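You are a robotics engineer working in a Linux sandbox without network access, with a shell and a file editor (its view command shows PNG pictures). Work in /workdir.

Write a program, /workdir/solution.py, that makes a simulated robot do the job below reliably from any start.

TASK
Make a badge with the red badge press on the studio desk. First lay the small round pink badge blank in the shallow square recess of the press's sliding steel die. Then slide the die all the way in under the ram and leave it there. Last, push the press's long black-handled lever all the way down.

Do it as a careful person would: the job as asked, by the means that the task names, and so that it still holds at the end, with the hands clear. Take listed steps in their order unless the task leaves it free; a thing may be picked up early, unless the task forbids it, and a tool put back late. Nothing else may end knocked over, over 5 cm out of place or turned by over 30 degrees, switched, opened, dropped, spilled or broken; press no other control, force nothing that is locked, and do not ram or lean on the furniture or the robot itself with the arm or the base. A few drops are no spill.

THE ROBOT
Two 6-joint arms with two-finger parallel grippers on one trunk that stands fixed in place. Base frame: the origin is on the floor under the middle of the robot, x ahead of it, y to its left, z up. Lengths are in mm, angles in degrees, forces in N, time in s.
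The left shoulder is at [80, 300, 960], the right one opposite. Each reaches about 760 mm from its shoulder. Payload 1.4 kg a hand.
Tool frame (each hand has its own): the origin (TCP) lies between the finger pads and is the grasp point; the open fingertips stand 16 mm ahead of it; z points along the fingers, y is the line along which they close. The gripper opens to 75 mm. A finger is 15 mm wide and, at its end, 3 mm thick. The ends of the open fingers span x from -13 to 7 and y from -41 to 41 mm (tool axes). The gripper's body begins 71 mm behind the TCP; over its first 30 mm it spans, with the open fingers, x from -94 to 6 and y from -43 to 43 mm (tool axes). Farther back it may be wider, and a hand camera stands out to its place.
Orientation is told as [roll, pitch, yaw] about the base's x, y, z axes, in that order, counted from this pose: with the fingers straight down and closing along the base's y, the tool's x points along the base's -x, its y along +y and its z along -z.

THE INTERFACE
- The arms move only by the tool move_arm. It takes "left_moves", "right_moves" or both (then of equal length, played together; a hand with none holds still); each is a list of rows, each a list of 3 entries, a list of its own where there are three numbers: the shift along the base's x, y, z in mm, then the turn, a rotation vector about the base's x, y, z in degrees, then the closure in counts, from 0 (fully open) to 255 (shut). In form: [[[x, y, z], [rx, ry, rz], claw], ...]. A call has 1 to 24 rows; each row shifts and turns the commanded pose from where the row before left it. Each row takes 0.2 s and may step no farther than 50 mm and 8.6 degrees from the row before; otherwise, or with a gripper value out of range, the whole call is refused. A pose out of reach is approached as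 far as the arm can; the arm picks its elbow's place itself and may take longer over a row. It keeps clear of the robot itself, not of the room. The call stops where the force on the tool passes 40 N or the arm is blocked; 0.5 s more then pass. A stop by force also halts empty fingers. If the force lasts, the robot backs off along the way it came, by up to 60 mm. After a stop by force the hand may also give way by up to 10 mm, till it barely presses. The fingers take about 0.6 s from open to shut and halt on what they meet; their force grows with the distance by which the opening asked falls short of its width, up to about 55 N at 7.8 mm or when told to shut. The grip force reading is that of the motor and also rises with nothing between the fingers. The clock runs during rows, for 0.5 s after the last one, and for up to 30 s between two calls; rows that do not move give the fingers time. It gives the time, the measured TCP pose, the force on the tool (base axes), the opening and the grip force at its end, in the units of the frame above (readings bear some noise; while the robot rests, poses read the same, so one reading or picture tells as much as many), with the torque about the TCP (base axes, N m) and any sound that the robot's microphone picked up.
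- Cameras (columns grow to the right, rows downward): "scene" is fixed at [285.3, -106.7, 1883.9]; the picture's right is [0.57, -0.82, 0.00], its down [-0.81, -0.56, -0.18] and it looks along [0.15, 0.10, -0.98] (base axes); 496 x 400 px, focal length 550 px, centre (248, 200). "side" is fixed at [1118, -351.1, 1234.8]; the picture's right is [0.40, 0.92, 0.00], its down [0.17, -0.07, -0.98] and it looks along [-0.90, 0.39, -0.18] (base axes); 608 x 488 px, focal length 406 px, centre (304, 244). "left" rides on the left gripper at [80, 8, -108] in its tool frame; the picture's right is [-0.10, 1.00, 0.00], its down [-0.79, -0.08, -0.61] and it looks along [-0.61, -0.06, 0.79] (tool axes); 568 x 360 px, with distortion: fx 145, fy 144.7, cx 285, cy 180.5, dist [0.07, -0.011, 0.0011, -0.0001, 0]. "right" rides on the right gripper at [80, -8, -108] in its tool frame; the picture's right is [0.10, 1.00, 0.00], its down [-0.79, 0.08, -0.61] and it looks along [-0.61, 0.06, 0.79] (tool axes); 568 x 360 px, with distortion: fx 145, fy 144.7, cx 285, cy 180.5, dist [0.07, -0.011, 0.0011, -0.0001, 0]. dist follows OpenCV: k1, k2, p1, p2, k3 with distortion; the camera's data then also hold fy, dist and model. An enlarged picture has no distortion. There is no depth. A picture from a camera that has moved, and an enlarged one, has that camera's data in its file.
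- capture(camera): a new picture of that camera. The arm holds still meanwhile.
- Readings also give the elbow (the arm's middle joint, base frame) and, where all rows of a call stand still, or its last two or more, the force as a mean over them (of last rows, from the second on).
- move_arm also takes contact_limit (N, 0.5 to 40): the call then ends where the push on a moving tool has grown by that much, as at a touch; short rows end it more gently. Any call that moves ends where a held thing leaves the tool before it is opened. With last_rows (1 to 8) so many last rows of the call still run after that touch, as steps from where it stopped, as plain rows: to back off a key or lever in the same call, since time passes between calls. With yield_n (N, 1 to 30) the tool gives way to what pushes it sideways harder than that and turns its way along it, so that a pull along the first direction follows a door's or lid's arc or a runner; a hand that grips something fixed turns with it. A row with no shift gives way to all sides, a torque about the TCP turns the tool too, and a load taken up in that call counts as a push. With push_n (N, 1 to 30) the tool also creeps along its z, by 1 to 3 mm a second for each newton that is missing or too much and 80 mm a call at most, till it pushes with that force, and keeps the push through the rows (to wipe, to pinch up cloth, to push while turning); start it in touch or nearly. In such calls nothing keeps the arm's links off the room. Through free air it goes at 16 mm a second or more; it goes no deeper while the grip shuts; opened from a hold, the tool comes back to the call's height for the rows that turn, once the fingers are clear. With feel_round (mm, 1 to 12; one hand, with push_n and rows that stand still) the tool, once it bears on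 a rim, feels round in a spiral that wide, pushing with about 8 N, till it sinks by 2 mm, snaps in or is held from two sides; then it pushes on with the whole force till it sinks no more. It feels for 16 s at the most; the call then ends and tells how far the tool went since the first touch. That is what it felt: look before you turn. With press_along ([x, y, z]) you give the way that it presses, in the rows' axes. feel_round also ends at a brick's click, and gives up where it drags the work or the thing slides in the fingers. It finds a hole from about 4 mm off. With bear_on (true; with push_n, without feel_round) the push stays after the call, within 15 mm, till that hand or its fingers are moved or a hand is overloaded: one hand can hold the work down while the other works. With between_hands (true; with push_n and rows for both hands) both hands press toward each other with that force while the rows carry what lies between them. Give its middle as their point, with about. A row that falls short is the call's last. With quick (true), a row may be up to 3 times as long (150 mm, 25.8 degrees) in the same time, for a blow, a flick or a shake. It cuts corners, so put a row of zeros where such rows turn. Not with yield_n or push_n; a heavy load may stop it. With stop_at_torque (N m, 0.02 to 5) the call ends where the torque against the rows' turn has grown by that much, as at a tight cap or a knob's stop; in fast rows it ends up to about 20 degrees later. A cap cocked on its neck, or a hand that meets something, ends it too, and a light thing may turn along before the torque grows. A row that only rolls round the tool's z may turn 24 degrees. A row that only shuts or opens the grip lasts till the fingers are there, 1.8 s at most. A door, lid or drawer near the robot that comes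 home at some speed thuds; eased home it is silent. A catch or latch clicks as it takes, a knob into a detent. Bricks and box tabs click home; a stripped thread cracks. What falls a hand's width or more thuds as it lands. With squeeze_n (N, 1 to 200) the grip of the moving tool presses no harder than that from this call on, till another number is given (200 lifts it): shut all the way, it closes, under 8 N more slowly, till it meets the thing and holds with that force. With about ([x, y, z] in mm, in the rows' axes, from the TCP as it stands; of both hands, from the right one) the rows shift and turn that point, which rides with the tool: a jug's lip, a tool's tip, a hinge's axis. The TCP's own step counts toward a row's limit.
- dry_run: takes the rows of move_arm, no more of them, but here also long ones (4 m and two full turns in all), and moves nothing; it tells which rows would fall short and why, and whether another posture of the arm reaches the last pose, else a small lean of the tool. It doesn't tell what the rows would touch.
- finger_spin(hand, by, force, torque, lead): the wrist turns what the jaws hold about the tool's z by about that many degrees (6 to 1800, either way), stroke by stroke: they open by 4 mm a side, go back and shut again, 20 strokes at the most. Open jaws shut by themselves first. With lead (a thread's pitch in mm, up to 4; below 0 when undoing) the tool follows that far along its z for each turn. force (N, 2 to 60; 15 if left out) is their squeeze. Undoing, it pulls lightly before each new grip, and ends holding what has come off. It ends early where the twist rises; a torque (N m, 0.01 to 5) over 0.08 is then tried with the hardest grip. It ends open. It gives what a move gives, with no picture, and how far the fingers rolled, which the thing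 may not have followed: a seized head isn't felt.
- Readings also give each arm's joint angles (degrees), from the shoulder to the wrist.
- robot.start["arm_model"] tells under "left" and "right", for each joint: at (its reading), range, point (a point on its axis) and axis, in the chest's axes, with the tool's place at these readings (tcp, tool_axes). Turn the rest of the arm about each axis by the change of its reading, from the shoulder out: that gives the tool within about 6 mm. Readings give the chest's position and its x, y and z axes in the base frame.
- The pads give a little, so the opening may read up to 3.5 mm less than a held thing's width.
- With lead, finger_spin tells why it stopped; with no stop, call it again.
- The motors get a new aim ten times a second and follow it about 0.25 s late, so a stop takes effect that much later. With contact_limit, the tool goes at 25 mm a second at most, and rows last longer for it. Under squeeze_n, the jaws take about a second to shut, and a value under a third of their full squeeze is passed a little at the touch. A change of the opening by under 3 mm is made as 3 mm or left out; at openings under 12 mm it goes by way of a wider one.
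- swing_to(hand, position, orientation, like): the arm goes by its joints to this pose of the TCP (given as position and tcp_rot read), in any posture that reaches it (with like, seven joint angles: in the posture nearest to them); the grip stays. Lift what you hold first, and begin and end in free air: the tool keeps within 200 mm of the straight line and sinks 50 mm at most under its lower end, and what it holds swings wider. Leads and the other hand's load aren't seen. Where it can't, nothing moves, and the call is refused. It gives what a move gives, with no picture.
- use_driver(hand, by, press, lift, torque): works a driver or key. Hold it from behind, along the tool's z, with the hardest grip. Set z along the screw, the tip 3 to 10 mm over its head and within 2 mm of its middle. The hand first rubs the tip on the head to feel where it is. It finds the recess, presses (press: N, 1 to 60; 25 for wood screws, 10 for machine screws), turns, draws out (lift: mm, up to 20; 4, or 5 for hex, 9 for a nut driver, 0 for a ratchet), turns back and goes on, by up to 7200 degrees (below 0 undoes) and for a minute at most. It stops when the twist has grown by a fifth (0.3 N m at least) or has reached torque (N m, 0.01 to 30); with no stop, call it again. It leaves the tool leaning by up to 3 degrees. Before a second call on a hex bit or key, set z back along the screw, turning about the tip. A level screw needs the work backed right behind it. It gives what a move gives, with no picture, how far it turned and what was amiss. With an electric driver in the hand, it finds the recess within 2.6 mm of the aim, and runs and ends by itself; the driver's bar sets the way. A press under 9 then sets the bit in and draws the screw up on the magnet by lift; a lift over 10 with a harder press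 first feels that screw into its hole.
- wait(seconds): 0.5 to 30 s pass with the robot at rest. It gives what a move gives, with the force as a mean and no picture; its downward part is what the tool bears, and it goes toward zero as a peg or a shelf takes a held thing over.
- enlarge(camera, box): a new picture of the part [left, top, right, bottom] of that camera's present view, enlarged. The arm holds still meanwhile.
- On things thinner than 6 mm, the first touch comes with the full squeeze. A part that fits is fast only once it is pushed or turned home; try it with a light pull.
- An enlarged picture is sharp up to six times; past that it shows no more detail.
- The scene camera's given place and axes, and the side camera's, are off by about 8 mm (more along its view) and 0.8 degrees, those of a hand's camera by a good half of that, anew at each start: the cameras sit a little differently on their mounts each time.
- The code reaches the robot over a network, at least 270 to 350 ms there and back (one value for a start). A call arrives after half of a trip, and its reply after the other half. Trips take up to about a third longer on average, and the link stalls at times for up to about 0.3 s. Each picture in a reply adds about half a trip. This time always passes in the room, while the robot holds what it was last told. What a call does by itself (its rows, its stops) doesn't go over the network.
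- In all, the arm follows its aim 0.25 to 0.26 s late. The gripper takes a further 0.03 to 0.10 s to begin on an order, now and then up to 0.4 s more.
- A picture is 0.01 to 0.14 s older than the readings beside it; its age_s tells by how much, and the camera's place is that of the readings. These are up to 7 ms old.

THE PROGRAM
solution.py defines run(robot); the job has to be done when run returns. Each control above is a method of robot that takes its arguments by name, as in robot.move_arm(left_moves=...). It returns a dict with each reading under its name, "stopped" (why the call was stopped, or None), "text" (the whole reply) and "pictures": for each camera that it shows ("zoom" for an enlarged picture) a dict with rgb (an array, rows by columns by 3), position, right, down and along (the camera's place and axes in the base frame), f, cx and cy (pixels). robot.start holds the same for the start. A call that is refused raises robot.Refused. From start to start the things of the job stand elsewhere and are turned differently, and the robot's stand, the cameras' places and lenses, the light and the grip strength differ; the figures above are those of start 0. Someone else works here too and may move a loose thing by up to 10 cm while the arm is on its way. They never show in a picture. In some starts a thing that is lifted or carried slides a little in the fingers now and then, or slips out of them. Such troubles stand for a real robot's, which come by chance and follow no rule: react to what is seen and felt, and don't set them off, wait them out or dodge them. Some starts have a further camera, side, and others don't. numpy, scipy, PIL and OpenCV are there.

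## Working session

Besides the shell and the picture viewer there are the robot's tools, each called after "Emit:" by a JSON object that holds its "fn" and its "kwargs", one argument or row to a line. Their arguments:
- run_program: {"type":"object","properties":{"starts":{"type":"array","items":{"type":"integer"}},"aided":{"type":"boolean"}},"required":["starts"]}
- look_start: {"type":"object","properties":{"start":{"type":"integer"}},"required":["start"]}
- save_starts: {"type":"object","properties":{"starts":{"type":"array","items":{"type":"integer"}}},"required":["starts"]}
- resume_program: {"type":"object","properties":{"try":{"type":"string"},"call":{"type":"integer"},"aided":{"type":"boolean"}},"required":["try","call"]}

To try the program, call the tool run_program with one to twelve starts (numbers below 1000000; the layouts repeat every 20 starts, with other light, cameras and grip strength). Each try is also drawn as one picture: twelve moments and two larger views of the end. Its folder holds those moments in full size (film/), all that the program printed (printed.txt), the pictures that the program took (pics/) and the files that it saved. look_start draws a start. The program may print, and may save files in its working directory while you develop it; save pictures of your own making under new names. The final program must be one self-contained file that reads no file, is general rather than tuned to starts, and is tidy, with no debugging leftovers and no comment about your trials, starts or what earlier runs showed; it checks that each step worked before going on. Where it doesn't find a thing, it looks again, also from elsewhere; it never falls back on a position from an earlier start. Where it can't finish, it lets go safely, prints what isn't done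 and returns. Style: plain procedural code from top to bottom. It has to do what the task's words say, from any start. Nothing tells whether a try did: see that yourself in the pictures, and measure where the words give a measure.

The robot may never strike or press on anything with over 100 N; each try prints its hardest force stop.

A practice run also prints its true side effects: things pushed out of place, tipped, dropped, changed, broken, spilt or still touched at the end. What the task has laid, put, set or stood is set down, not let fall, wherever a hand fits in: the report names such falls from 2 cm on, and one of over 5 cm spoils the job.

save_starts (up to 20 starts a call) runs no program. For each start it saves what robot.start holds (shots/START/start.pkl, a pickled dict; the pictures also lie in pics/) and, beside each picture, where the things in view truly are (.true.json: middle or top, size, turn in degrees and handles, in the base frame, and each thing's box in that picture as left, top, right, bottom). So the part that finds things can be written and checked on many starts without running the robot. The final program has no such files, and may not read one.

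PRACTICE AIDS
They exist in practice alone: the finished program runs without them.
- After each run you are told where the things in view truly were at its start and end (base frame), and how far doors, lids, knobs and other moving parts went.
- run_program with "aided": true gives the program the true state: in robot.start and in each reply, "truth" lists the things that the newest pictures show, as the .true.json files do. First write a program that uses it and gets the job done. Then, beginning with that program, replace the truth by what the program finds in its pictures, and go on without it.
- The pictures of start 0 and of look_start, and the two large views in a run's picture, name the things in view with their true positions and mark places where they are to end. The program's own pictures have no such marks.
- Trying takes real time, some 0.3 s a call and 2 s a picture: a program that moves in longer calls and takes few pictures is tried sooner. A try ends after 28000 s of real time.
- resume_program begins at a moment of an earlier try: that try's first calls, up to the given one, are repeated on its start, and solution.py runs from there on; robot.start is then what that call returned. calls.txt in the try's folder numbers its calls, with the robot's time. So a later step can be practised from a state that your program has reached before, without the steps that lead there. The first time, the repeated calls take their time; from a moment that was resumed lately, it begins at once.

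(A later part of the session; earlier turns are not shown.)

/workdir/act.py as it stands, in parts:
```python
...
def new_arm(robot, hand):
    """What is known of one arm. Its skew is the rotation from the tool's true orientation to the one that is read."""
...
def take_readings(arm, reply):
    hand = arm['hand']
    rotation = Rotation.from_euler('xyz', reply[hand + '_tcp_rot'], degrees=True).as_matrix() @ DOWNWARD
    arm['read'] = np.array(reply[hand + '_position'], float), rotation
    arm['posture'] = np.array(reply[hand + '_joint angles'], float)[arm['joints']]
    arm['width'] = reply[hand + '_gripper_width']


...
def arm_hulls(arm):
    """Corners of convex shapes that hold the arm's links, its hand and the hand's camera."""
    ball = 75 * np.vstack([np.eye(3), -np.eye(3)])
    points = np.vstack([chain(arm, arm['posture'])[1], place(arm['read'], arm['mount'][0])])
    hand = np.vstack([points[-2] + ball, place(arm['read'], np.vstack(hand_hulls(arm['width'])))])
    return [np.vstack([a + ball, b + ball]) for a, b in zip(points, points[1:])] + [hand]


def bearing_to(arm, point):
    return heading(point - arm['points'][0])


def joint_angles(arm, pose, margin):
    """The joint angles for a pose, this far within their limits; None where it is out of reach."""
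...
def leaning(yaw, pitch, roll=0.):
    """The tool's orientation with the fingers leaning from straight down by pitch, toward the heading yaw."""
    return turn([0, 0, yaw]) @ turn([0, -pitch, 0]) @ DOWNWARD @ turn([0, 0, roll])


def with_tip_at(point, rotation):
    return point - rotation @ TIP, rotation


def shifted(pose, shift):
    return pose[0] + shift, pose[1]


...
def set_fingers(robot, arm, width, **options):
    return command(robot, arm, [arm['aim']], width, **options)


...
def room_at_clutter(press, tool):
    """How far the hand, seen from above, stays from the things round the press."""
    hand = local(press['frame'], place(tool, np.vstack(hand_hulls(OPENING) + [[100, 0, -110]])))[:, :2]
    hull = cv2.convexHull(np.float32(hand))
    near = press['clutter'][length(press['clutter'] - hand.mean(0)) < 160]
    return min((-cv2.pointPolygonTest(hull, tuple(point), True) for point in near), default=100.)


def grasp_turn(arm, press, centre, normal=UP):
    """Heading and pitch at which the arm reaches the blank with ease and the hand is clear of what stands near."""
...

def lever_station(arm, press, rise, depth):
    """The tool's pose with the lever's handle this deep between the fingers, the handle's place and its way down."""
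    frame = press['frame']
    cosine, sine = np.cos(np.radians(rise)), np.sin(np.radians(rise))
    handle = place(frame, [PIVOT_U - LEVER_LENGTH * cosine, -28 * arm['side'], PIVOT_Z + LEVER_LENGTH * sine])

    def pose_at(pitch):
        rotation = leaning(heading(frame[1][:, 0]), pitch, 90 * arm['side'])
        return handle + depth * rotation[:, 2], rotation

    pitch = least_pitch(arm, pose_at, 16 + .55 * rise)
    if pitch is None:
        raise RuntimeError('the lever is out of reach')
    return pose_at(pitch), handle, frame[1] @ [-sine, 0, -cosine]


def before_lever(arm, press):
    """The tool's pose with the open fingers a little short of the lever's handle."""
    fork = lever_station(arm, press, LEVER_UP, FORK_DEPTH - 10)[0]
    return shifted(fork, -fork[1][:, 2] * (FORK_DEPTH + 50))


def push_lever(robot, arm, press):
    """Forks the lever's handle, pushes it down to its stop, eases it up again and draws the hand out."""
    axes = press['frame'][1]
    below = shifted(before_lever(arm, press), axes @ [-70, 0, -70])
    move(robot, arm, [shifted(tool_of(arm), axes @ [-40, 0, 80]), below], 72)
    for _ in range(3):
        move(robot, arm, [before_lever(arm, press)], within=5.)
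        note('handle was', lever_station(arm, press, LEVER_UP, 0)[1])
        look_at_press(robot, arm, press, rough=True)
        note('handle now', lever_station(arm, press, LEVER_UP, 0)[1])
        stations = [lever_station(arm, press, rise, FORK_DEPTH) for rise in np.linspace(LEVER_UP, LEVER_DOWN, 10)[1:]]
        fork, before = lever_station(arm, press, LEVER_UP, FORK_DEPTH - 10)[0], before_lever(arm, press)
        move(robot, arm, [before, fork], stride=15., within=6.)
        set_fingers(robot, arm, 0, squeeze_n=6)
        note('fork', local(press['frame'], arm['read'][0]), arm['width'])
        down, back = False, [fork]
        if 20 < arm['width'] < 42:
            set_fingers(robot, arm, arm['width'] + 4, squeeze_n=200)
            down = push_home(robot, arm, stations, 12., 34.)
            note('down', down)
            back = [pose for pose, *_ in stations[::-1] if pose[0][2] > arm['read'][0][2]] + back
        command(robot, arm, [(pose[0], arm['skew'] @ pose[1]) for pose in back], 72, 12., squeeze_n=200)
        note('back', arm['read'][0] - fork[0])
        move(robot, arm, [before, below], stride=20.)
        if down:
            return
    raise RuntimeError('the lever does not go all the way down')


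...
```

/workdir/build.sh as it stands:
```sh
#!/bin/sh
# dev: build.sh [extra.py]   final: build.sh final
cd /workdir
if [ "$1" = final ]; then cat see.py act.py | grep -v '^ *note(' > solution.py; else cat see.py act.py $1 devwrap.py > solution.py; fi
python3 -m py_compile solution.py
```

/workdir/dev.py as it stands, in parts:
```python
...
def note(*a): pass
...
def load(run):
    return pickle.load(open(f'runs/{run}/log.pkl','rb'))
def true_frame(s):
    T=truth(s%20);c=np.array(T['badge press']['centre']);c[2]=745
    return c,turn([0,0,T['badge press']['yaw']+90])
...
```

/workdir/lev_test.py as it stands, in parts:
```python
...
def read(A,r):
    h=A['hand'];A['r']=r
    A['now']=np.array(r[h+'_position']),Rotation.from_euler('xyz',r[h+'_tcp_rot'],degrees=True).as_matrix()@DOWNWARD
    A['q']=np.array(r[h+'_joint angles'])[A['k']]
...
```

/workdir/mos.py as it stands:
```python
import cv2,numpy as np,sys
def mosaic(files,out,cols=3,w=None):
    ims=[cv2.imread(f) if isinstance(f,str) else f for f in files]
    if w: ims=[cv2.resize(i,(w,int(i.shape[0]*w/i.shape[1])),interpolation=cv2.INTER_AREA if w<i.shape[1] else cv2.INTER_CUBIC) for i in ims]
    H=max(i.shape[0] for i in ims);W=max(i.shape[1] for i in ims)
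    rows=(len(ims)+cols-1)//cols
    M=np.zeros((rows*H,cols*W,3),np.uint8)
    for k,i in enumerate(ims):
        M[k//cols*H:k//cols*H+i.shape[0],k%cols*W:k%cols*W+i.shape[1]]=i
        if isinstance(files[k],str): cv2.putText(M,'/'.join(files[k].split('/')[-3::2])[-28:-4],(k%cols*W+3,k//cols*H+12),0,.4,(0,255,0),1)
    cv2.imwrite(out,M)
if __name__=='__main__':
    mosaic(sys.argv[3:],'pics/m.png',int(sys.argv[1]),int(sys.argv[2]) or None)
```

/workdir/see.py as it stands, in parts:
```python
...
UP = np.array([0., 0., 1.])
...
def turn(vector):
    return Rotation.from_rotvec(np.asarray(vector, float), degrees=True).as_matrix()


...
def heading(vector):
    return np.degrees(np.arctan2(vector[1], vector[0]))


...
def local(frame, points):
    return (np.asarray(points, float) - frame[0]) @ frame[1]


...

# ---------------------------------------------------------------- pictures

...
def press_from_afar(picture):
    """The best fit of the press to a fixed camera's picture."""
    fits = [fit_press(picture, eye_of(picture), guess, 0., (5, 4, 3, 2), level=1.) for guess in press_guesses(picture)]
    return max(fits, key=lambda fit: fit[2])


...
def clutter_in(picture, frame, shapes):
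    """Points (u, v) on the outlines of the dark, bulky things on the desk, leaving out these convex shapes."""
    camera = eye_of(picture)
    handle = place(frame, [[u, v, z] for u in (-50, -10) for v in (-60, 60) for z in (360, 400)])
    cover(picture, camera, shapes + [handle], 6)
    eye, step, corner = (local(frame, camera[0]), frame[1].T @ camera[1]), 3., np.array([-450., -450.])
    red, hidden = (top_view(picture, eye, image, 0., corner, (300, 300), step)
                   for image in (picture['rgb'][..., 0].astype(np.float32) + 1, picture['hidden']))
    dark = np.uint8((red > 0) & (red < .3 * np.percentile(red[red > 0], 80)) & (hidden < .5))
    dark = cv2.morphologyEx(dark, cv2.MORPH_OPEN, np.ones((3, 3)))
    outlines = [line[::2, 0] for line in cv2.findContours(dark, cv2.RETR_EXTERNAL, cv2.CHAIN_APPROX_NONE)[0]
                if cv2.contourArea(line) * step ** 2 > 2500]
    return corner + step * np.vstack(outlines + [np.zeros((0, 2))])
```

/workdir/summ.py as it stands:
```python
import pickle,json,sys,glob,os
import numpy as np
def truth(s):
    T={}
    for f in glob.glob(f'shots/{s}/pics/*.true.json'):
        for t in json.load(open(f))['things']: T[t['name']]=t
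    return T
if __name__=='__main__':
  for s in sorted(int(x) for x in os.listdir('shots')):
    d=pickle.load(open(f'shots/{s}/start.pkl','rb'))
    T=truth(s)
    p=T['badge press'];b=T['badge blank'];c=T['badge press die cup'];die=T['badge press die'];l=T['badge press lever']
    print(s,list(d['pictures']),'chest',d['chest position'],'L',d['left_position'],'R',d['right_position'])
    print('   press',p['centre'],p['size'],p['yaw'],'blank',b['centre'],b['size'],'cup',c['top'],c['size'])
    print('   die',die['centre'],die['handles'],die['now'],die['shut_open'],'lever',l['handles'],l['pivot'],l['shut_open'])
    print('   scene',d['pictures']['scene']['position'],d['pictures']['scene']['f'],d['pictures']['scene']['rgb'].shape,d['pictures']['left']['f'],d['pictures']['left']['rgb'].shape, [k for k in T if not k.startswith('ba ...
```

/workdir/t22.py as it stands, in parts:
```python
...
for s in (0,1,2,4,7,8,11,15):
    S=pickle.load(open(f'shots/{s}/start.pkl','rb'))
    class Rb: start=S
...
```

View /workdir/pics/m.png

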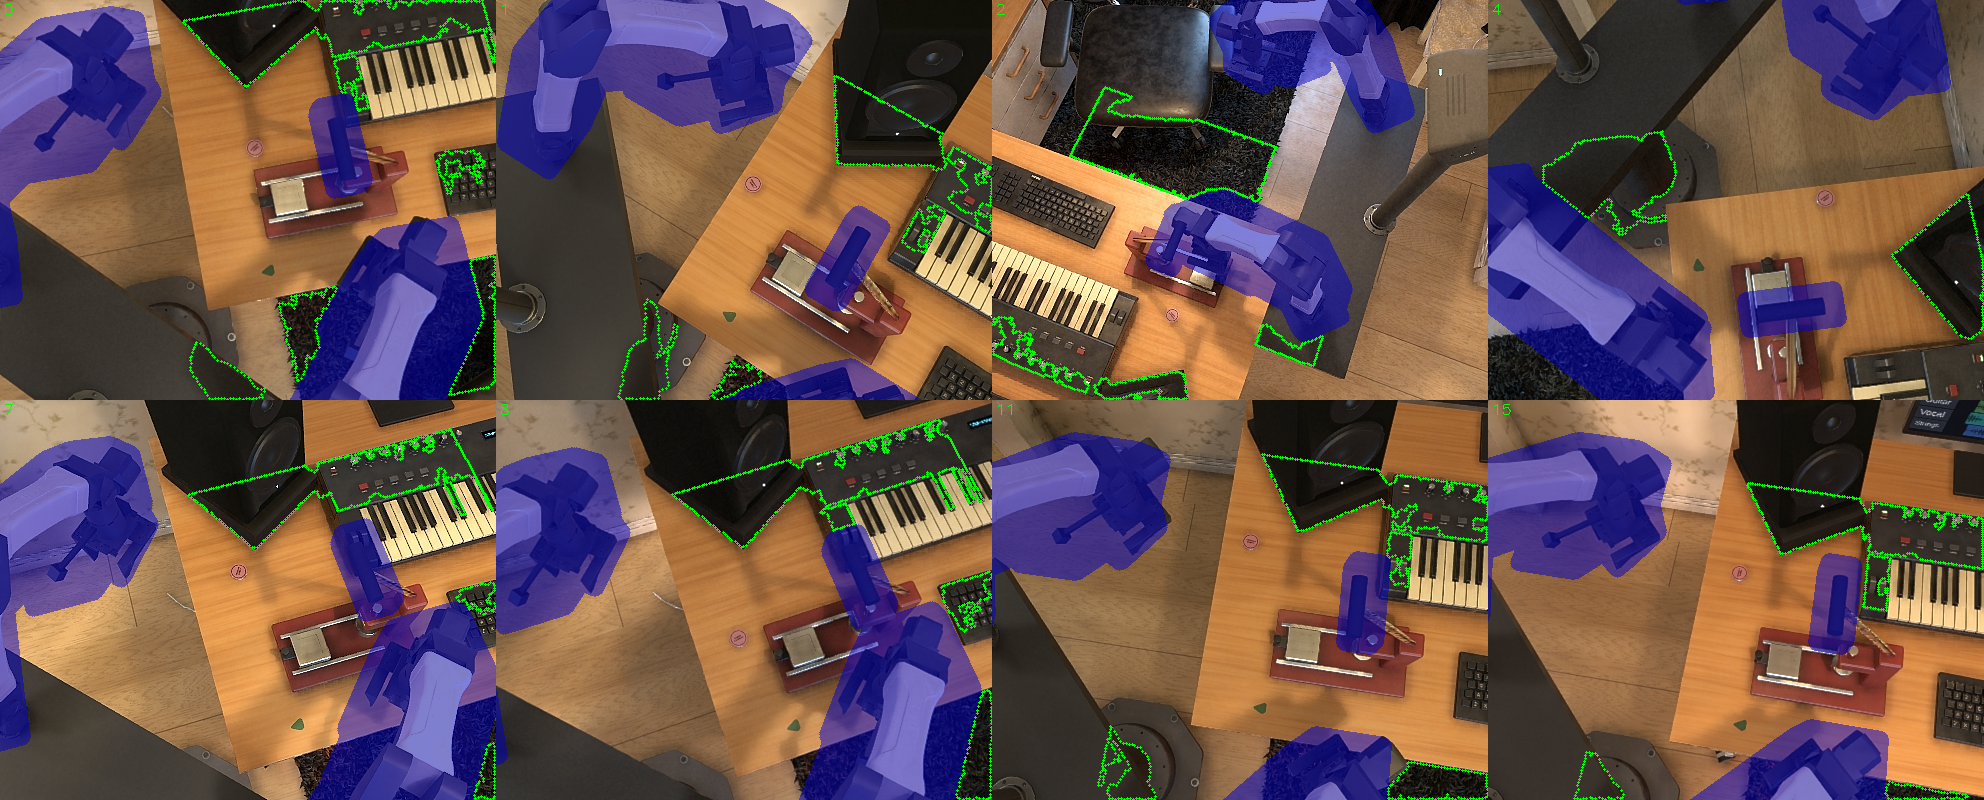

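```bash
cd /workdir && sed -i 's/red < .3 \* np.percentile/red < .4 * np.percentile/' see.py && sed -i 's/pitch = least_pitch(arm, pose_at, 16 + .55 \* rise)/pitch = least_pitch(arm, pose_at, 16 + .55 * rise, 85.)/' act.py && cat > t23.py <<'E'
from dev import *
s=12
S=pickle.load(open(f'shots/{s}/start.pkl','rb'))
class Rb: start=S
arms=[new_arm(Rb,h) for h in('left','right')]
p=dict(S['pictures']['scene']);frame,sl,sh=press_from_afar(p);frame=frame[0],turn([0,0,heading(frame[1][:,0])])
c=clutter_in(p,frame,[h for a in arms for h in arm_hulls(a)])
press={'frame':true_frame(s),'slide':0.,'clutter':c};arm=arms[0];b=np.array([655,35,749.])
for dev in range(0,51,10):
    print(dev,[(pitch,round(room_at_clutter(press,t:=with_tip_at(b-4*UP,leaning(bearing_to(arm,b)+dev,pitch)))),next((m for m in(8,6,4) if joint_angles(arm,t,m) is not None),0)) for pitch in (40,42,44,46,48,50)])
print(np.subtract(grasp_turn(arm,press,b),[bearing_to(arm,b),0]))
E
python3 t23.py; ./build.sh
```

```text
0 [(40, -7, 4), (42, -7, 6), (44, -7, 8), (46, -7, 8), (48, -7, 8), (50, -7, 8)]
10 [(40, 1, 4), (42, 1, 6), (44, 1, 8), (46, 1, 8), (48, 1, 8), (50, 1, 8)]
20 [(40, 0, 0), (42, 1, 4), (44, 1, 6), (46, 1, 8), (48, 2, 8), (50, 3, 8)]
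30 [(40, 0, 0), (42, 0, 0), (44, 1, 4), (46, 2, 6), (48, 5, 6), (50, 6, 8)]
40 [(40, 0, 0), (42, 0, 0), (44, 4, 0), (46, 6, 0), (48, 8, 0), (50, 10, 4)]
50 [(40, 1, 0), (42, 5, 0), (44, 7, 0), (46, 10, 0), (48, 11, 0), (50, 14, 0)]
[10. 44.]
```

Emit:
{"fn": "run_program", "kwargs": {
  "starts": [12,8,11,7],
  "aided": true
}}

```text
start 12: the program ran to its end; ended at 156 s after 94 calls; force stops 0; side effects: none; picture: runs/019_start12/film.png
truly, at the start (base frame, mm): badge blank middle [562.0, 6.0, 747.0], turned -161.0 degrees; badge press die cup top [467.0, -113.0, 782.0], turned -135.0 degrees; badge press die middle [463.0, -110.0, 774.0], slid to 0.0 (shut 0.0, open 115.0); badge press lever middle [522.0, -169.0, 1084.0], turned to -0.0 degrees (shut 0.0, open 55.0); badge press ram middle [548.0, -194.0, 845.0], slid to 0.0 (shut 0.0, open 29.0); badge press middle [523.0, -170.0, 840.0], turned -135.0 degrees; plectrum middle [319.0, -162.0, 746.0], turned -135.0 degrees; near monitor speaker middle [764.0, 244.0, 960.0], turned -14.0 degrees; speaker wedge middle [757.0, 218.0, 781.0], turned -14.0 degrees; keyboard pitch wheel middle [716.0, -91.0, 804.0], turned to -0.0 degrees (shut -40.0, open 40.0); keyboard modulation wheel middle [731.0, -106.0, 804.0], turned to -0.0 degrees (shut -40.0, open 40.0); c two key middle [748.0, -129.0, 798.0], slid to -0.0 (shut 0.0, open 9.0); d two key middle [761.0, -152.0, 798.0], slid to -0.0 (shut 0.0, open 9.0); space bar middle [732.0, -509.0, 764.0], slid to -0.0 (shut 0.0, open 2.0); e two key middle [784.0, -164.0, 798.0], slid to -0.0 (shut 0.0, open 9.0); f two key middle [798.0, -178.0, 798.0], slid to -0.0 (shut 0.0, open 9.0)
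truly, at the end (base frame, mm): badge blank middle [548.0, -194.0, 784.0], turned 162.0 degrees; badge press die cup top [548.0, -194.0, 782.0], turned -135.0 degrees; badge press die middle [545.0, -191.0, 774.0], slid to 115.0 (shut 0.0, open 115.0); badge press lever middle [522.0, -169.0, 1084.0], turned to -0.0 degrees (shut 0.0, open 55.0); badge press ram middle [548.0, -194.0, 845.0], slid to 0.0 (shut 0.0, open 29.0); badge press middle [523.0, -170.0, 840.0], turned -135.0 degrees; plectrum middle [319.0, -162.0, 746.0], turned -135.0 degrees; keyboard pitch wheel middle [716.0, -91.0, 804.0], turned to -0.0 degrees (shut -40.0, open 40.0); keyboard modulation wheel middle [731.0, -106.0, 804.0], turned to -0.0 degrees (shut -40.0, open 40.0)
truly, parts that move: badge press die slides from 0 (shut) to 115 (open) mm: 0 at the start, 0 to 115 on the way, 115 at the end; badge press lever turns from 0 (shut) to 55 (open) degrees: -0 at the start, -0 to -0 on the way, -0 at the end; badge press ram slides from 0 (shut) to 29 (open) mm: 0 at the start, 0 to 0 on the way, 0 at the end; keyboard pitch wheel turns from -40 (shut) to 40 (open) degrees: -0 at the start, -0 to -0 on the way, -0 at the end; keyboard modulation wheel turns from -40 (shut) to 40 (open) degrees: -0 at the start, -0 to -0 on the way, -0 at the end; c two key slides from 0 (shut) to 9 (open) mm: -0 at the start, -0 to -0 on the way, -0 at the end; d two key slides from 0 (shut) to 9 (open) mm: -0 at the start, -0 to -0 on the way, -0 at the end; space bar slides from 0 (shut) to 2 (open) mm: -0 at the start, -0 to -0 on the way, -0 at the end
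Not done: pushing the lever down (the lever does not go all the way down).

start 8: the program ran to its end; ended at 160 s after 113 calls; force stops 0; side effects: none; picture: runs/019_start8/film.png
truly, at the start (base frame, mm): badge blank middle [468.0, -18.0, 747.0], turned -36.0 degrees; badge press die cup top [502.0, -148.0, 782.0], turned -135.0 degrees; badge press die middle [499.0, -145.0, 774.0], slid to 0.0 (shut 0.0, open 115.0); badge press lever middle [558.0, -204.0, 1084.0], turned to -0.0 degrees (shut 0.0, open 55.0); plectrum middle [354.0, -197.0, 746.0], turned -135.0 degrees; badge press ram middle [583.0, -230.0, 845.0], slid to 0.0 (shut 0.0, open 29.0); badge press middle [559.0, -205.0, 840.0], turned -135.0 degrees; keyboard pitch wheel middle [752.0, -127.0, 804.0], turned to -0.0 degrees (shut -40.0, open 40.0); keyboard modulation wheel middle [767.0, -141.0, 804.0], turned to -0.0 degrees (shut -40.0, open 40.0); near monitor speaker middle [799.0, 209.0, 960.0], turned -14.0 degrees; c two key middle [784.0, -164.0, 798.0], slid to -0.0 (shut 0.0, open 9.0); d two key middle [796.0, -187.0, 798.0], slid to -0.0 (shut 0.0, open 9.0); speaker wedge middle [793.0, 183.0, 781.0], turned -14.0 degrees; e two key middle [819.0, -199.0, 798.0], slid to -0.0 (shut 0.0, open 9.0)
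truly, at the end (base frame, mm): badge blank middle [584.0, -231.0, 784.0], turned -72.0 degrees; badge press die cup top [583.0, -230.0, 782.0], turned -135.0 degrees; badge press die middle [580.0, -227.0, 774.0], slid to 115.0 (shut 0.0, open 115.0); badge press lever middle [558.0, -204.0, 1084.0], turned to -0.0 degrees (shut 0.0, open 55.0); plectrum middle [354.0, -197.0, 746.0], turned -135.0 degrees; badge press ram middle [583.0, -230.0, 845.0], slid to 0.0 (shut 0.0, open 29.0); badge press middle [559.0, -205.0, 840.0], turned -135.0 degrees
truly, parts that move: badge press die slides from 0 (shut) to 115 (open) mm: 0 at the start, 0 to 115 on the way, 115 at the end; badge press lever turns from 0 (shut) to 55 (open) degrees: -0 at the start, -0 to -0 on the way, -0 at the end; badge press ram slides from 0 (shut) to 29 (open) mm: 0 at the start, 0 to 0 on the way, 0 at the end; keyboard pitch wheel turns from -40 (shut) to 40 (open) degrees: -0 at the start, -0 to -0 on the way, -0 at the end; keyboard modulation wheel turns from -40 (shut) to 40 (open) degrees: -0 at the start, -0 to -0 on the way, -0 at the end; c two key slides from 0 (shut) to 9 (open) mm: -0 at the start, -0 to -0 on the way, -0 at the end; d two key slides from 0 (shut) to 9 (open) mm: -0 at the start, -0 to -0 on the way, -0 at the end; e two key slides from 0 (shut) to 9 (open) mm: -0 at the start, -0 to -0 on the way, -0 at the end
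Not done: pushing the lever down (the lever is out of reach).

start 11: the program ran to its end; ended at 216 s after 152 calls; force stops 0; side effects: none; picture: runs/019_start11/film.png
truly, at the start (base frame, mm): badge blank middle [628.0, 181.0, 747.0], turned 128.0 degrees; badge press die cup top [573.0, -78.0, 782.0], turned -135.0 degrees; badge press die middle [570.0, -75.0, 774.0], slid to 0.0 (shut 0.0, open 115.0); badge press lever middle [628.0, -133.0, 1084.0], turned to -0.0 degrees (shut 0.0, open 55.0); plectrum middle [425.0, -126.0, 746.0], turned -135.0 degrees; badge press ram middle [654.0, -159.0, 845.0], slid to 0.0 (shut 0.0, open 29.0); badge press middle [629.0, -134.0, 840.0], turned -135.0 degrees
truly, at the end (base frame, mm): badge blank middle [654.0, -159.0, 784.0], turned 73.0 degrees; badge press die cup top [654.0, -159.0, 782.0], turned -135.0 degrees; badge press die middle [651.0, -156.0, 774.0], slid to 115.0 (shut 0.0, open 115.0); badge press lever middle [628.0, -133.0, 1084.0], turned to -0.0 degrees (shut 0.0, open 55.0); badge press ram middle [654.0, -159.0, 845.0], slid to 0.0 (shut 0.0, open 29.0); badge press middle [629.0, -134.0, 840.0], turned -135.0 degrees; plectrum middle [425.0, -126.0, 746.0], turned -135.0 degrees
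truly, parts that move: badge press die slides from 0 (shut) to 115 (open) mm: 0 at the start, 0 to 115 on the way, 115 at the end; badge press lever turns from 0 (shut) to 55 (open) degrees: -0 at the start, -0 to -0 on the way, -0 at the end; badge press ram slides from 0 (shut) to 29 (open) mm: 0 at the start, 0 to 0 on the way, 0 at the end; keyboard pitch wheel turns from -40 (shut) to 40 (open) degrees: -0 at the start, -0 to -0 on the way, -0 at the end; keyboard modulation wheel turns from -40 (shut) to 40 (open) degrees: -0 at the start, -0 to -0 on the way, -0 at the end; c two key slides from 0 (shut) to 9 (open) mm: -0 at the start, -0 to -0 on the way, -0 at the end; d two key slides from 0 (shut) to 9 (open) mm: -0 at the start, -0 to -0 on the way, -0 at the end; c sharp two key slides from 0 (shut) to 9 (open) mm: -0 at the start, -0 to -0 on the way, -0 at the end
Not done: pushing the lever down (the lever is out of reach).

start 7: the program ran to its end; ended at 212 s after 140 calls; force stops 0; side effects: none; picture: runs/019_start7/film.png
truly, at the start (base frame, mm): badge blank middle [556.0, 105.0, 747.0], turned -167.0 degrees; badge press die cup top [467.0, -113.0, 782.0], turned -135.0 degrees; badge press die middle [463.0, -110.0, 774.0], slid to 0.0 (shut 0.0, open 115.0); badge press lever middle [522.0, -169.0, 1084.0], turned to -0.0 degrees (shut 0.0, open 55.0); badge press ram middle [548.0, -194.0, 845.0], slid to 0.0 (shut 0.0, open 29.0); badge press middle [523.0, -170.0, 840.0], turned -135.0 degrees; plectrum middle [319.0, -162.0, 746.0], turned -135.0 degrees; near monitor speaker middle [764.0, 244.0, 960.0], turned -14.0 degrees; speaker wedge middle [757.0, 218.0, 781.0], turned -14.0 degrees; keyboard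 pitch wheel middle [716.0, -91.0, 804.0], turned to -0.0 degrees (shut -40.0, open 40.0); keyboard modulation wheel middle [731.0, -106.0, 804.0], turned to -0.0 degrees (shut -40.0, open 40.0); c two key middle [748.0, -129.0, 798.0], slid to -0.0 (shut 0.0, open 9.0); d two key middle [761.0, -152.0, 798.0], slid to -0.0 (shut 0.0, open 9.0); e two key middle [784.0, -164.0, 798.0], slid to -0.0 (shut 0.0, open 9.0); f two key middle [798.0, -178.0, 798.0], slid to -0.0 (shut 0.0, open 9.0); c sharp two key middle [780.0, -116.0, 804.0], slid to -0.0 (shut 0.0, open 9.0)
truly, at the end (base frame, mm): badge blank middle [547.0, -195.0, 784.0], turned 149.0 degrees; badge press die cup top [548.0, -194.0, 782.0], turned -135.0 degrees; badge press die middle [545.0, -191.0, 774.0], slid to 115.0 (shut 0.0, open 115.0); badge press lever middle [522.0, -169.0, 1084.0], turned to -0.0 degrees (shut 0.0, open 55.0); badge press ram middle [548.0, -194.0, 845.0], slid to 0.0 (shut 0.0, open 29.0); plectrum middle [319.0, -162.0, 746.0], turned -135.0 degrees; badge press middle [523.0, -170.0, 840.0], turned -135.0 degrees; keyboard pitch wheel middle [716.0, -91.0, 804.0], turned to -0.0 degrees (shut -40.0, open 40.0)
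truly, parts that move: badge press die slides from 0 (shut) to 115 (open) mm: 0 at the start, 0 to 115 on the way, 115 at the end; badge press lever turns from 0 (shut) to 55 (open) degrees: -0 at the start, -0 to -0 on the way, -0 at the end; badge press ram slides from 0 (shut) to 29 (open) mm: 0 at the start, 0 to 0 on the way, 0 at the end; keyboard pitch wheel turns from -40 (shut) to 40 (open) degrees: -0 at the start, -0 to -0 on the way, -0 at the end; keyboard modulation wheel turns from -40 (shut) to 40 (open) degrees: -0 at the start, -0 to -0 on the way, -0 at the end; c two key slides from 0 (shut) to 9 (open) mm: -0 at the start, -0 to -0 on the way, -0 at the end; d two key slides from 0 (shut) to 9 (open) mm: -0 at the start, -0 to -0 on the way, -0 at the end; e two key slides from 0 (shut) to 9 (open) mm: -0 at the start, -0 to -0 on the way, -0 at the end
Not done: pushing the lever down (the lever does not go all the way down).
```

```bash
cd /workdir && cat > lg.sh <<'E'
#!/bin/sh
# compact log view: lg.sh run [from] [to]   (T=1 keeps the truth lines, S=1 the stations)
pat=" ring \| held \| P0 "; [ -z "$T" ] && pat="$pat\| truth "; [ -z "$S" ] && pat="$pat\| station "; [ -n "$A" ] && pat="NOTHING"
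sed 's/\[[4-6][0-9][0-9].0, -*[0-9]*.0, 840.0\]//; s/left hand out of reach, approached as far as the arm can/OOR/; s/; the commanded pose is now the measured one//; s/\.0,/,/g; s/ press span / P/; s/ share//; s/\(\.[0-9]\)[0-9]\([] ]\)/\1\2/g' runs/$1/out.txt | grep -v "$pat" | awk -v a=${2:-0} -v b=${3:-9999} '{n=substr($1,2)+0; if(n>=a && n<=b) print}' | cut -c1-130
E
./lg.sh 019_start12; grep "press span" runs/019_start12/out.txt | tail -n 4;  grep "press span" runs/019_start7/out.txt | tail -n 4; ./lg.sh 019_start7 | tail -n 13
```

```text
#1 afar [534.7 -165.0 749.9] 0.92
#4 blank afar scene [572.8 11.9 753.1] 1.00
#5 travel [-117.9 11.1 132.1] miss [0.8 1.4 4.3] elbow 67.80
#6 P10 0.8 slide 0.7 shift [11.6 -27.9 13.5] turn [-3.7 -3.3 -0.4]
#10 travel [-218.9 180.3 39.4] miss [-0.2 0.9 -0.7] elbow 91.50
#14 tips True True
#14 lens [2.6 -1.7 5.4 -0.3] res [1.1 -0.2 -1.0 -0.1 -0.4 0.2 0.3 0.1]
#14 turn 0.0 pitch 28.0 margin 8.0 room 33.4 59.35
#16 travel [-113.2 149.1 62.4] miss [2.0 -0.3 4.5] elbow 65.50
#17 seat [-16.7 159.8 -36.0] tilt 0.97
#17 turn 0.0 pitch 28.0 margin 8.0 room 37.9 52.54
#20 grasp error [1.9 -4.6 8.7] slope -0.9 trail [0.0 0.0 0.0] elbow 60.10
#22 grasp error [1.7 -0.1 3.0] slope -0.3 trail [-1.4 0.8 -3.0] elbow 60.80
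#24 grasp error [1.1 0.3 0.2] slope 0.0 trail [-2.6 1.2 -2.8] elbow 60.50
#25 closed 36.90
#34 place error [-2.8 2.7] gap 16.9 slope 1.8 elbow 55.10
#37 place error [0.9 -9.0] gap 6.3 slope 0.1 elbow 54.20
#40 place error [2.1 0.6] gap 4.7 slope -0.0 elbow 54.30
#43 place error [-1.4 -0.2] gap 1.2 slope -0.0 elbow 54.80
#46 place error [-0.2 0.0] gap 0.8 slope -0.1 elbow 54.50
#51 seat [-0.6 0.0 0.8] tilt 0.16
#52 travel [-133.9 -0.0 97.2] miss [2.8 0.3 2.2] elbow 80.00
#55 knob 15.9 [-133.2 -1.7 44.0]
#62 stop force 4.5 behind -1.0 off [0.5 -0.8 4.8]
#63 stop force 6.5 behind -1.4 off [1.3 -0.6 5.4]
#64 stop force 8.5 behind -1.7 off [1.8 -0.6 5.9]
#69 travel [-117.9 11.1 132.1] miss [0.9 -0.2 1.1] elbow 74.30
#73 handle was [477.3 -183.9 1134.9]
#74 handle now [470.4 -174.1 1143.0]
#76 fork [10.7 -29.9 365.7] 18.00
#77 back [-0.9 -0.6 -5.9]
#80 handle was [470.4 -174.1 1143.0]
#81 P10 0.7 slide 115.7 shift [0.6 -0.2 -0.3] turn [0.0 0.0 -0.0]
#81 handle now [471.1 -174.9 1142.7]
#83 fork [11.5 -29.9 364.8] 17.70
#84 back [-2.3 1.2 -9.2]
#87 handle was [471.1 -174.9 1142.7]
#88 handle now [471.4 -175.9 1143.4]
#90 fork [10.7 -30.0 364.5] 17.70
#91 back [-0.9 -0.6 -2.3]
#74 press span 0 share 0.81 slide 115.80 shift [-10.08 -6.27 7.44] turn [-1.15 0.79 -0.51]
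#81 press span 0 share 0.70 slide 115.72 shift [0.61 -0.27 -0.32] turn [0.04 0.08 -0.00]
#81 press span 10 share 0.70 slide 115.72 shift [0.61 -0.27 -0.32] turn [0.04 0.08 -0.00]
#88 press span 0 share 0.76 slide 115.77 shift [0.03 -0.06 0.72] turn [0.14 0.05 0.02]
#116 press span 0 share 0.79 slide 116.01 shift [-0.50 0.59 -1.89] turn [-0.06 0.21 0.05]
#120 press span 0 share 0.94 slide 115.77 shift [2.03 -6.86 -3.29] turn [-1.74 0.87 -0.85]
#127 press span 0 share 0.91 slide 115.35 shift [-0.30 0.55 0.49] turn [0.15 0.13 0.05]
#134 press span 0 share 0.91 slide 115.79 shift [0.01 -0.01 -0.27] turn [-0.10 -0.06 -0.03]
#115 travel [-117.9 11.1 132.1] miss [1.2 -0.3 2.3] elbow 67.20
#119 handle was [484.4 -170.6 1124.3]
#120 handle now [486.3 -165.5 1121.8]
#122 fork [14.2 -25.9 367.6] 17.90
#123 back [0.2 0.9 -8.0]
#126 handle was [486.3 -165.5 1121.8]
#127 handle now [487.4 -165.9 1122.3]
#129 fork [13.3 -30.4 366.7] 17.90
#130 back [-1.9 -1.4 -7.3]
#133 handle was [487.4 -165.9 1122.3]
#134 handle now [487.0 -165.3 1122.0]
#136 fork [13.2 -27.0 367.2] 17.90
#137 back [-0.3 0.9 -9.6]
```

```bash
cd /workdir && python3 - <<'E'
s=open('act.py').read()
s=s.replace('''def lever_station(arm, press, rise, depth):
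    """The tool's pose with the lever's handle this deep between the fingers, the handle's place and its way down."""
''','''def lever_station(arm, press, rise):
    """The tool's pose with the lever's handle between the fingers, the handle's place and its way down."""
''')
s=s.replace("return handle + depth * rotation[:, 2], rotation","return handle + (FORK_DEPTH - .35 * (rise - LEVER_DOWN)) * rotation[:, 2], rotation")
s=s.replace("16 + .55 * rise, 85.)","16 + .55 * rise, 100.)")
s=s.replace('''    fork = lever_station(arm, press, LEVER_UP, FORK_DEPTH - 10)[0]
    return shifted(fork, -fork[1][:, 2] * (FORK_DEPTH + 50))''','''    fork = lever_station(arm, press, LEVER_UP)[0]
    return shifted(fork, -100 * fork[1][:, 2])''')
s=s.replace("lever_station(arm, press, LEVER_UP, 0)","lever_station(arm, press, LEVER_UP)")
s=s.replace("lever_station(arm, press, rise, FORK_DEPTH) for","lever_station(arm, press, rise) for")
s=s.replace("lever_station(arm, press, LEVER_UP, FORK_DEPTH - 10)[0], before","lever_station(arm, press, LEVER_UP)[0], before")
s=s.replace('''        if 20 < arm['width'] < 42:
            set_fingers(robot, arm, arm['width'] + 4, squeeze_n=200)''','''        if 10 < arm['width'] < 36:
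            set_fingers(robot, arm, 30, squeeze_n=200)''')
s=s.replace("note('fork', local(press['frame'], arm['read'][0]), arm['width'])","note('fork', local(press['frame'], arm['read'][0]), arm['width'], 'pitch', np.degrees(np.arccos(-fork[1][2, 2])), 'elbow', arm['posture'][2])")
open('act.py','w').write(s)
E
./lg.sh 019_start8 0 200 | head -n 50; ./lg.sh 019_start11 0 140 | cut -c1-100
```

```text
#1 afar [548.7 -199.1 730.8] 0.82
#4 blank afar scene [456.3 -11.8 741.4] 1.00
#5 travel [-117.9 11.1 132.1] miss [1.2 2.5 1.3] elbow 54.10
#6 P10 0.9 slide 0.1 shift [15.1 8.1 6.1] turn [1.3 -0.1 -1.5]
#10 travel [-238.9 130.2 45.4] miss [-2.3 1.4 -1.6] elbow 77.30
#14 tips True True
#14 lens [-4.2 -3.6 -4.3 -0.1] res [0.8 0.0 -0.7 -0.3 -0.3 0.1 0.2 0.2]
#14 turn 0.0 pitch 44.0 margin 8.0 room 39.9 100.00
#18 travel [-218.1 66.3 61.3] miss [-2.6 1.7 -4.7] elbow 108.40
#21 blank afar left [570.1 6.7 746.7] 1.00
#21 turn 0.0 pitch 44.0 margin 8.0 room 36.1 64.15
#23 travel [-169.8 149.6 61.3] miss [2.6 -2.4 7.0] elbow 86.10
#24 seat [-67.2 158.0 -37.9] tilt 0.85
#24 turn 0.0 pitch 44.0 margin 8.0 room 33.5 60.56
#27 grasp error [6.6 0.1 12.6] slope -0.2 trail [0.0 0.0 0.0] elbow 80.90
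#29 grasp error [1.3 -0.5 0.1] slope 0.1 trail [-0.9 1.0 -0.2] elbow 79.60
#30 closed 37.50
#39 place error [-6.6 2.7] gap 16.1 slope 0.2 elbow 50.10
#42 place error [4.3 -9.8] gap 11.4 slope 0.5 elbow 48.00
#45 place error [-1.0 2.2] gap -0.4 slope 0.0 elbow 50.80
#48 place error [-3.4 -1.1] gap -0.3 slope -0.4 elbow 50.10
#51 place error [-0.0 2.2] gap 1.2 slope -0.1 elbow 48.40
#54 place error [1.0 -2.8] gap -0.2 slope 0.2 elbow 49.50
#57 place error [-2.9 0.0] gap -0.3 slope -0.2 elbow 50.10
#60 place error [1.7 2.4] gap 7.7 slope 0.1 elbow 47.10
#63 place error [0.5 -0.4] gap 0.3 slope 0.0 elbow 49.20
#68 seat [0.4 -0.5 0.7] tilt 0.08
#69 travel [-134.0 -0.0 97.2] miss [2.7 1.4 0.3] elbow 45.70
#72 knob 15.9 [-132.7 0.7 44.9]
#79 stop force 5.1 behind -1.3 off [1.0 -0.9 1.9]
#80 stop force 7.1 behind -2.9 off [2.4 -1.7 2.2]
#81 stop force 9.1 behind -4.3 off [3.8 -2.3 2.9]
#82 stop force 11.1 behind -5.3 off [4.4 -3.1 3.0]
#87 travel [-119.0 11.5 131.9] miss [0.5 -0.8 1.5] elbow 47.00
#90 travel [-28.9 -0.0 94.6] miss [0.9 -0.4 1.5] elbow 44.60
#92 knob 15.9 [-20.7 -0.7 46.3]
#99 stop force 4.4 behind -1.0 off [0.7 -0.7 -0.8]
#100 stop force 6.4 behind -1.7 off [0.8 -1.5 -0.5]
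#101 stop force 8.4 behind -1.9 off [0.8 -1.9 -0.6]
#106 travel [-119.0 11.5 131.9] miss [0.3 0.0 0.0] elbow 47.70
#110 handle was [523.4 -204.5 1123.1]
#111 handle now [526.1 -204.4 1120.7]
#1 afar [663.0 -138.5 757.5] 0.91
#4 blank afar scene [661.1 177.7 759.7] 1.00
#5 travel [-122.2 12.7 130.6] miss [2.1 1.4 5.0] elbow 48.60
#6 P10 0.9 slide 0.7 shift [-30.5 -16.8 -14.1] turn [0.5 0.1 -0.8]
#8 travel [-239.0 130.4 45.4] miss [0.2 1.8 1.5] elbow 65.20
#12 tips True True
#12 lens [-7.8 -3.0 7.8 0.5] res [0.4 -0.1 -0.5 -0.5 -0.1 0.2 0.2 0.4]
#12 turn 0.0 pitch 46.0 margin 8.0 room 95.2 99.70
#16 travel [-241.8 211.5 61.1] miss [-0.8 0.2 -0.4] elbow 91.50
#17 seat [-145.2 229.2 -35.3] tilt 0.81
#17 turn 0.0 pitch 46.0 margin 8.0 room 97.1 97.19
#20 grasp error [6.5 -0.4 15.3] slope -0.1 trail [0.0 0.0 0.0] elbow 85.20
#22 grasp error [1.1 -0.7 -0.6] slope -0.0 trail [-1.1 0.8 0.7] elbow 84.30
#23 closed 37.10
#31 place error [-6.4 -6.3] gap 10.3 slope 0.0 elbow 42.60
#34 place error [5.2 1.4] gap 10.6 slope 0.5 elbow 35.60
#37 place error [0.0 -2.8] gap 0.1 slope 0.1 elbow 40.80
#40 place error [-2.0 -0.1] gap 0.3 slope -0.8 elbow 35.40
#43 place error [-1.3 -0.3] gap 1.0 slope 0.1 elbow 40.30
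#46 place error [-3.2 -0.8] gap -0.3 slope -0.0 elbow 40.70
#49 place error [1.7 2.8] gap 4.6 slope -0.0 elbow 36.30
#52 place error [3.1 -0.8] gap 3.4 slope 0.3 elbow 37.20
#55 place error [-1.1 0.7] gap 1.9 slope 0.0 elbow 40.50
#58 place error [-2.2 -0.3] gap 2.2 slope -0.3 elbow 38.90
#61 place error [0.2 -2.4] gap 3.1 slope 0.1 elbow 39.80
#64 place error [1.9 1.9] gap 4.4 slope 0.1 elbow 37.90
#67 place error [-0.4 -1.5] gap 2.7 slope -0.1 elbow 38.30
#70 place error [-0.6 -1.3] gap -0.1 slope -0.0 elbow 39.50
#73 place error [-0.7 3.2] gap 2.7 slope -0.1 elbow 37.50
#76 place error [0.1 -1.5] gap -0.2 slope 0.0 elbow 40.40
#79 place error [-3.3 -2.2] gap 0.9 slope -0.2 elbow 39.60
#82 place error [3.3 -0.1] gap 4.0 slope 0.2 elbow 37.00
#85 place error [-1.9 -1.1] gap -0.2 slope -0.2 elbow 39.70
#88 place error [-1.5 0.6] gap 1.6 slope -0.0 elbow 39.20
#91 place error [2.7 1.3] gap 3.7 slope 0.4 elbow 38.60
#94 place error [-0.5 0.0] gap 4.3 slope -0.0 elbow 38.70
#97 place error [-0.7 -0.9] gap 4.3 slope -0.2 elbow 38.50
#100 place error [0.0 -0.0] gap 2.0 slope -0.0 elbow 39.10
#105 seat [0.0 0.3 0.7] tilt 0.12
#107 travel [-134.1 -0.0 97.1] miss [-0.3 0.5 2.6] elbow 46.60
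#112 knob 16.0 [-132.7 1.3 44.3]
#119 stop force 7.0 behind -0.9 off [-0.3 -1.7 2.5]
#120 stop force 9.0 behind -2.8 off [0.5 -3.5 3.0]
#121 stop force 11.0 behind -4.7 off [1.9 -4.7 3.3]
#122 stop force 13.0 behind -4.7 off [1.9 -4.7 3.3]
#127 travel [-120.1 11.9 131.5] miss [0.8 -0.4 4.2] elbow 46.10
#130 travel [-28.8 0.0 94.3] miss [-0.8 -0.2 0.8] elbow 45.20
#132 knob 16.0 [-17.2 -1.6 44.9]
#139 stop force 2.1 behind -2.5 off [1.6 -1.9 -2.4]
#140 stop force 4.1 behind -3.6 off [1.8 -3.3 -2.0]
```

```bash
cd /workdir && A=1 ./lg.sh 019_start8 77 89 | grep -v "ring\|station"; A=1 ./lg.sh 019_start11 117 150 | grep -v "ring\|station" | cut -c1-90 | grep -v "travel"; cat > t24.py <<'E'
from dev import *
run,a,b=sys.argv[1],int(sys.argv[2]),int(sys.argv[3])
L=load(run)
class Rb: start=L[0][2]
arm=new_arm(Rb,'left');aim=arm['read']
for i,(n,k,r) in enumerate(L):
    if n!='move_arm' or 'left_moves' not in k: continue
    for row in k['left_moves']: aim=aim[0]+row[0],turn(row[1])@aim[1]
    take_readings(arm,r)
    if r['stopped']: aim=arm['read']
    if a<=i<=b:
        q=joint_angles(arm,aim,-1.);print(i,len(k['left_moves']),'aim',q.round(1),'trail',(q-arm['posture']).round(1))
E
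python3 t24.py 019_start11 32 98
```

```text
#77   truth 99.2 [565, -212, 784.0] 0 88.4 -0.0 
#78   truth 100.2 [577, -224, 784.0] 0 106.1 -0.0 
#79   truth 101.9 [579, -226, 784.0] 0 108.3 -0.0 
#79 stop force 5.1 behind -1.3 off [1.0 -0.9 1.9]
#80   truth 103.5 [580, -227, 784.0] 0 109.5 -0.0 
#80 stop force 7.1 behind -2.9 off [2.4 -1.7 2.2]
#81   truth 105.2 [580, -228, 784.0] 0 110.7 -0.0 
#81 stop force 9.1 behind -4.3 off [3.8 -2.3 2.9]
#82   truth 106.6 [581, -228, 784.0] 0 111.4 -0.0 
#82 stop force 11.1 behind -5.3 off [4.4 -3.1 3.0]
#83   truth 108.4 [581, -228, 784.0] 0 111.8 -0.0 
#87 travel [-119.0 11.5 131.9] miss [0.5 -0.8 1.5] elbow 47.00
#88 P0 0.7 slide 112.5 shift [-1.1 0.5 -1.7] turn [-0.0 0.1 -0.0]
#117   truth 155.7 [634, -139, 784.0] 0 87.0 -0.0 
#118   truth 156.8 [647, -152, 784.0] 0 105.6 -0.0 
#119   truth 158.4 [649, -154, 784.0] 0 107.7 -0.0 
#119 stop force 7.0 behind -0.9 off [-0.3 -1.7 2.5]
#120   truth 160.0 [650, -155, 784.0] 0 109.1 -0.0 
#120 stop force 9.0 behind -2.8 off [0.5 -3.5 3.0]
#121   truth 161.5 [651, -156, 784.0] 0 111.1 -0.0 
#121 stop force 11.0 behind -4.7 off [1.9 -4.7 3.3]
#122   truth 162.9 [651, -156, 784.0] 0 111.2 -0.0 
#122 stop force 13.0 behind -4.7 off [1.9 -4.7 3.3]
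#123   truth 165.2 [652, -157, 784.0] 0 112.0 -0.0 
#128 P0 0.8 slide 113.1 shift [-0.8 0.6 -1.5] turn [0.0 0.0 0.0]
#132 knob 16.0 [-17.2 -1.6 44.9]
#133   truth 184.5 [653, -158, 784.0] 0 113.5 -0.0 
#134   truth 185.5 [653, -158, 784.0] 0 113.6 -0.0 
#136   truth 187.6 [653, -158, 784.0] 0 113.7 -0.0 
#137   truth 188.7 [653, -158, 784.0] 0 114.0 -0.0 
#139   truth 191.4 [653, -158, 784.0] 0 114.2 -0.0 
#139 stop force 2.1 behind -2.5 off [1.6 -1.9 -2.4]
#140   truth 193.0 [654, -159, 784.0] 0 114.8 -0.0 
#140 stop force 4.1 behind -3.6 off [1.8 -3.3 -2.0]
#141   truth 194.6 [654, -159, 784.0] 0 115.0 -0.0 
#141 stop force 6.1 behind -4.5 off [1.5 -4.8 -1.6]
#147 P0 0.9 slide 116.6 shift [-0.4 0.2 0.5] turn [-0.0 -0.1 0.1]
#149 handle was [588.3 -132.9 1127.8]
#150 P0 0.8 slide 114.0 shift [5.6 1.4 11.9] turn [-0.5 0.3 1.3]
#150 handle now [591.0 -129.4 1155.6]
32 9 aim [ 31.7  73.4  36.2  32.2  66.3 -26.8] trail [-0.2  0.7  0.6  0.1 -0.1 -0.1]
35 8 aim [ 31.8  72.7  39.1  30.9  66.7 -26.4] trail [-0.4  1.4 -1.7  1.9  0.1  0. ]
38 9 aim [ 31.6  73.4  36.9  32.7  66.9 -26.2] trail [-0.3 -0.1  1.5 -1.   0.3 -0. ]
41 9 aim [ 31.7  72.4  39.1  30.8  67.  -26.2] trail [-0.3  1.2 -1.2  1.1 -0.  -0. ]
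44 9 aim [ 31.6  72.9  37.8  31.5  66.8 -26.3] trail [-0.4  1.8 -2.9  1.6 -0.2 -0.1]
47 9 aim [ 31.5  73.8  35.6  32.4  66.5 -26.3] trail [-0.2  0.9 -0.7  0.3 -0.1 -0. ]
50 8 aim [ 31.8  72.9  37.9  31.1  66.7 -26.3] trail [-0.3  0.3  0.7  0.  -0.2  0. ]
53 8 aim [ 31.6  72.1  39.6  30.6  66.5 -26.2] trail [-0.3  1.  -0.9  1.1 -0.3 -0.1]
56 9 aim [ 31.7  72.8  38.2  31.4  66.5 -26.2] trail [-0.2  1.1 -0.7  0.2 -0.1 -0. ]
59 9 aim [ 31.7  72.9  38.1  31.1  66.6 -26.3] trail [-0.5  1.5 -1.7  1.2 -0.3 -0.2]
62 9 aim [ 31.5  73.3  37.4  31.6  66.5 -26.3] trail [-0.3  1.1 -0.5  0.8  0.   0. ]
65 8 aim [ 31.7  73.   38.2  31.5  66.7 -26.2] trail [-0.4  1.  -0.1  0.2 -0.1 -0. ]
68 9 aim [ 31.7  72.9  38.4  31.2  66.7 -26.2] trail [-0.3  1.1 -1.1  1.1 -0.1 -0. ]
71 9 aim [ 31.6  73.   38.   31.6  66.7 -26.3] trail [-0.1  0.6  0.5 -0.2 -0.1  0. ]
74 9 aim [ 31.9  72.6  39.1  30.5  66.6 -26.2] trail [-0.1  1.1 -1.3  1.4  0.1  0.1]
77 9 aim [ 31.8  72.8  38.1  31.4  66.8 -26.1] trail [-0.3  1.3 -1.5  0.4  0.   0.2]
80 9 aim [ 31.7  73.4  37.   31.3  66.7 -26.1] trail [-0.3  0.7  0.   0.2 -0.1  0. ]
83 8 aim [ 31.6  72.6  38.7  30.8  66.7 -26.2] trail [-0.4  1.  -1.   0.5 -0.1 -0.1]
86 9 aim [ 31.5  72.9  38.   31.1  66.6 -26.2] trail [-0.4  1.2 -1.2  0.4 -0.1  0.2]
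89 9 aim [ 31.6  73.   37.7  31.1  66.6 -26.2] trail [-0.3  1.  -0.9  1.1 -0.2  0.1]
92 8 aim [ 31.6  73.   37.7  31.8  66.6 -26.1] trail [-0.3  1.3 -1.   0.7 -0.2  0.2]
95 9 aim [ 31.6  73.2  37.7  31.6  66.6 -26.1] trail [-0.4  1.4 -0.8  0.3  0.   0. ]
98 9 aim [ 31.6  73.2  37.9  31.2  66.7 -26.1] trail [-0.3  1.4 -1.2  0.8  0.   0.1]
```

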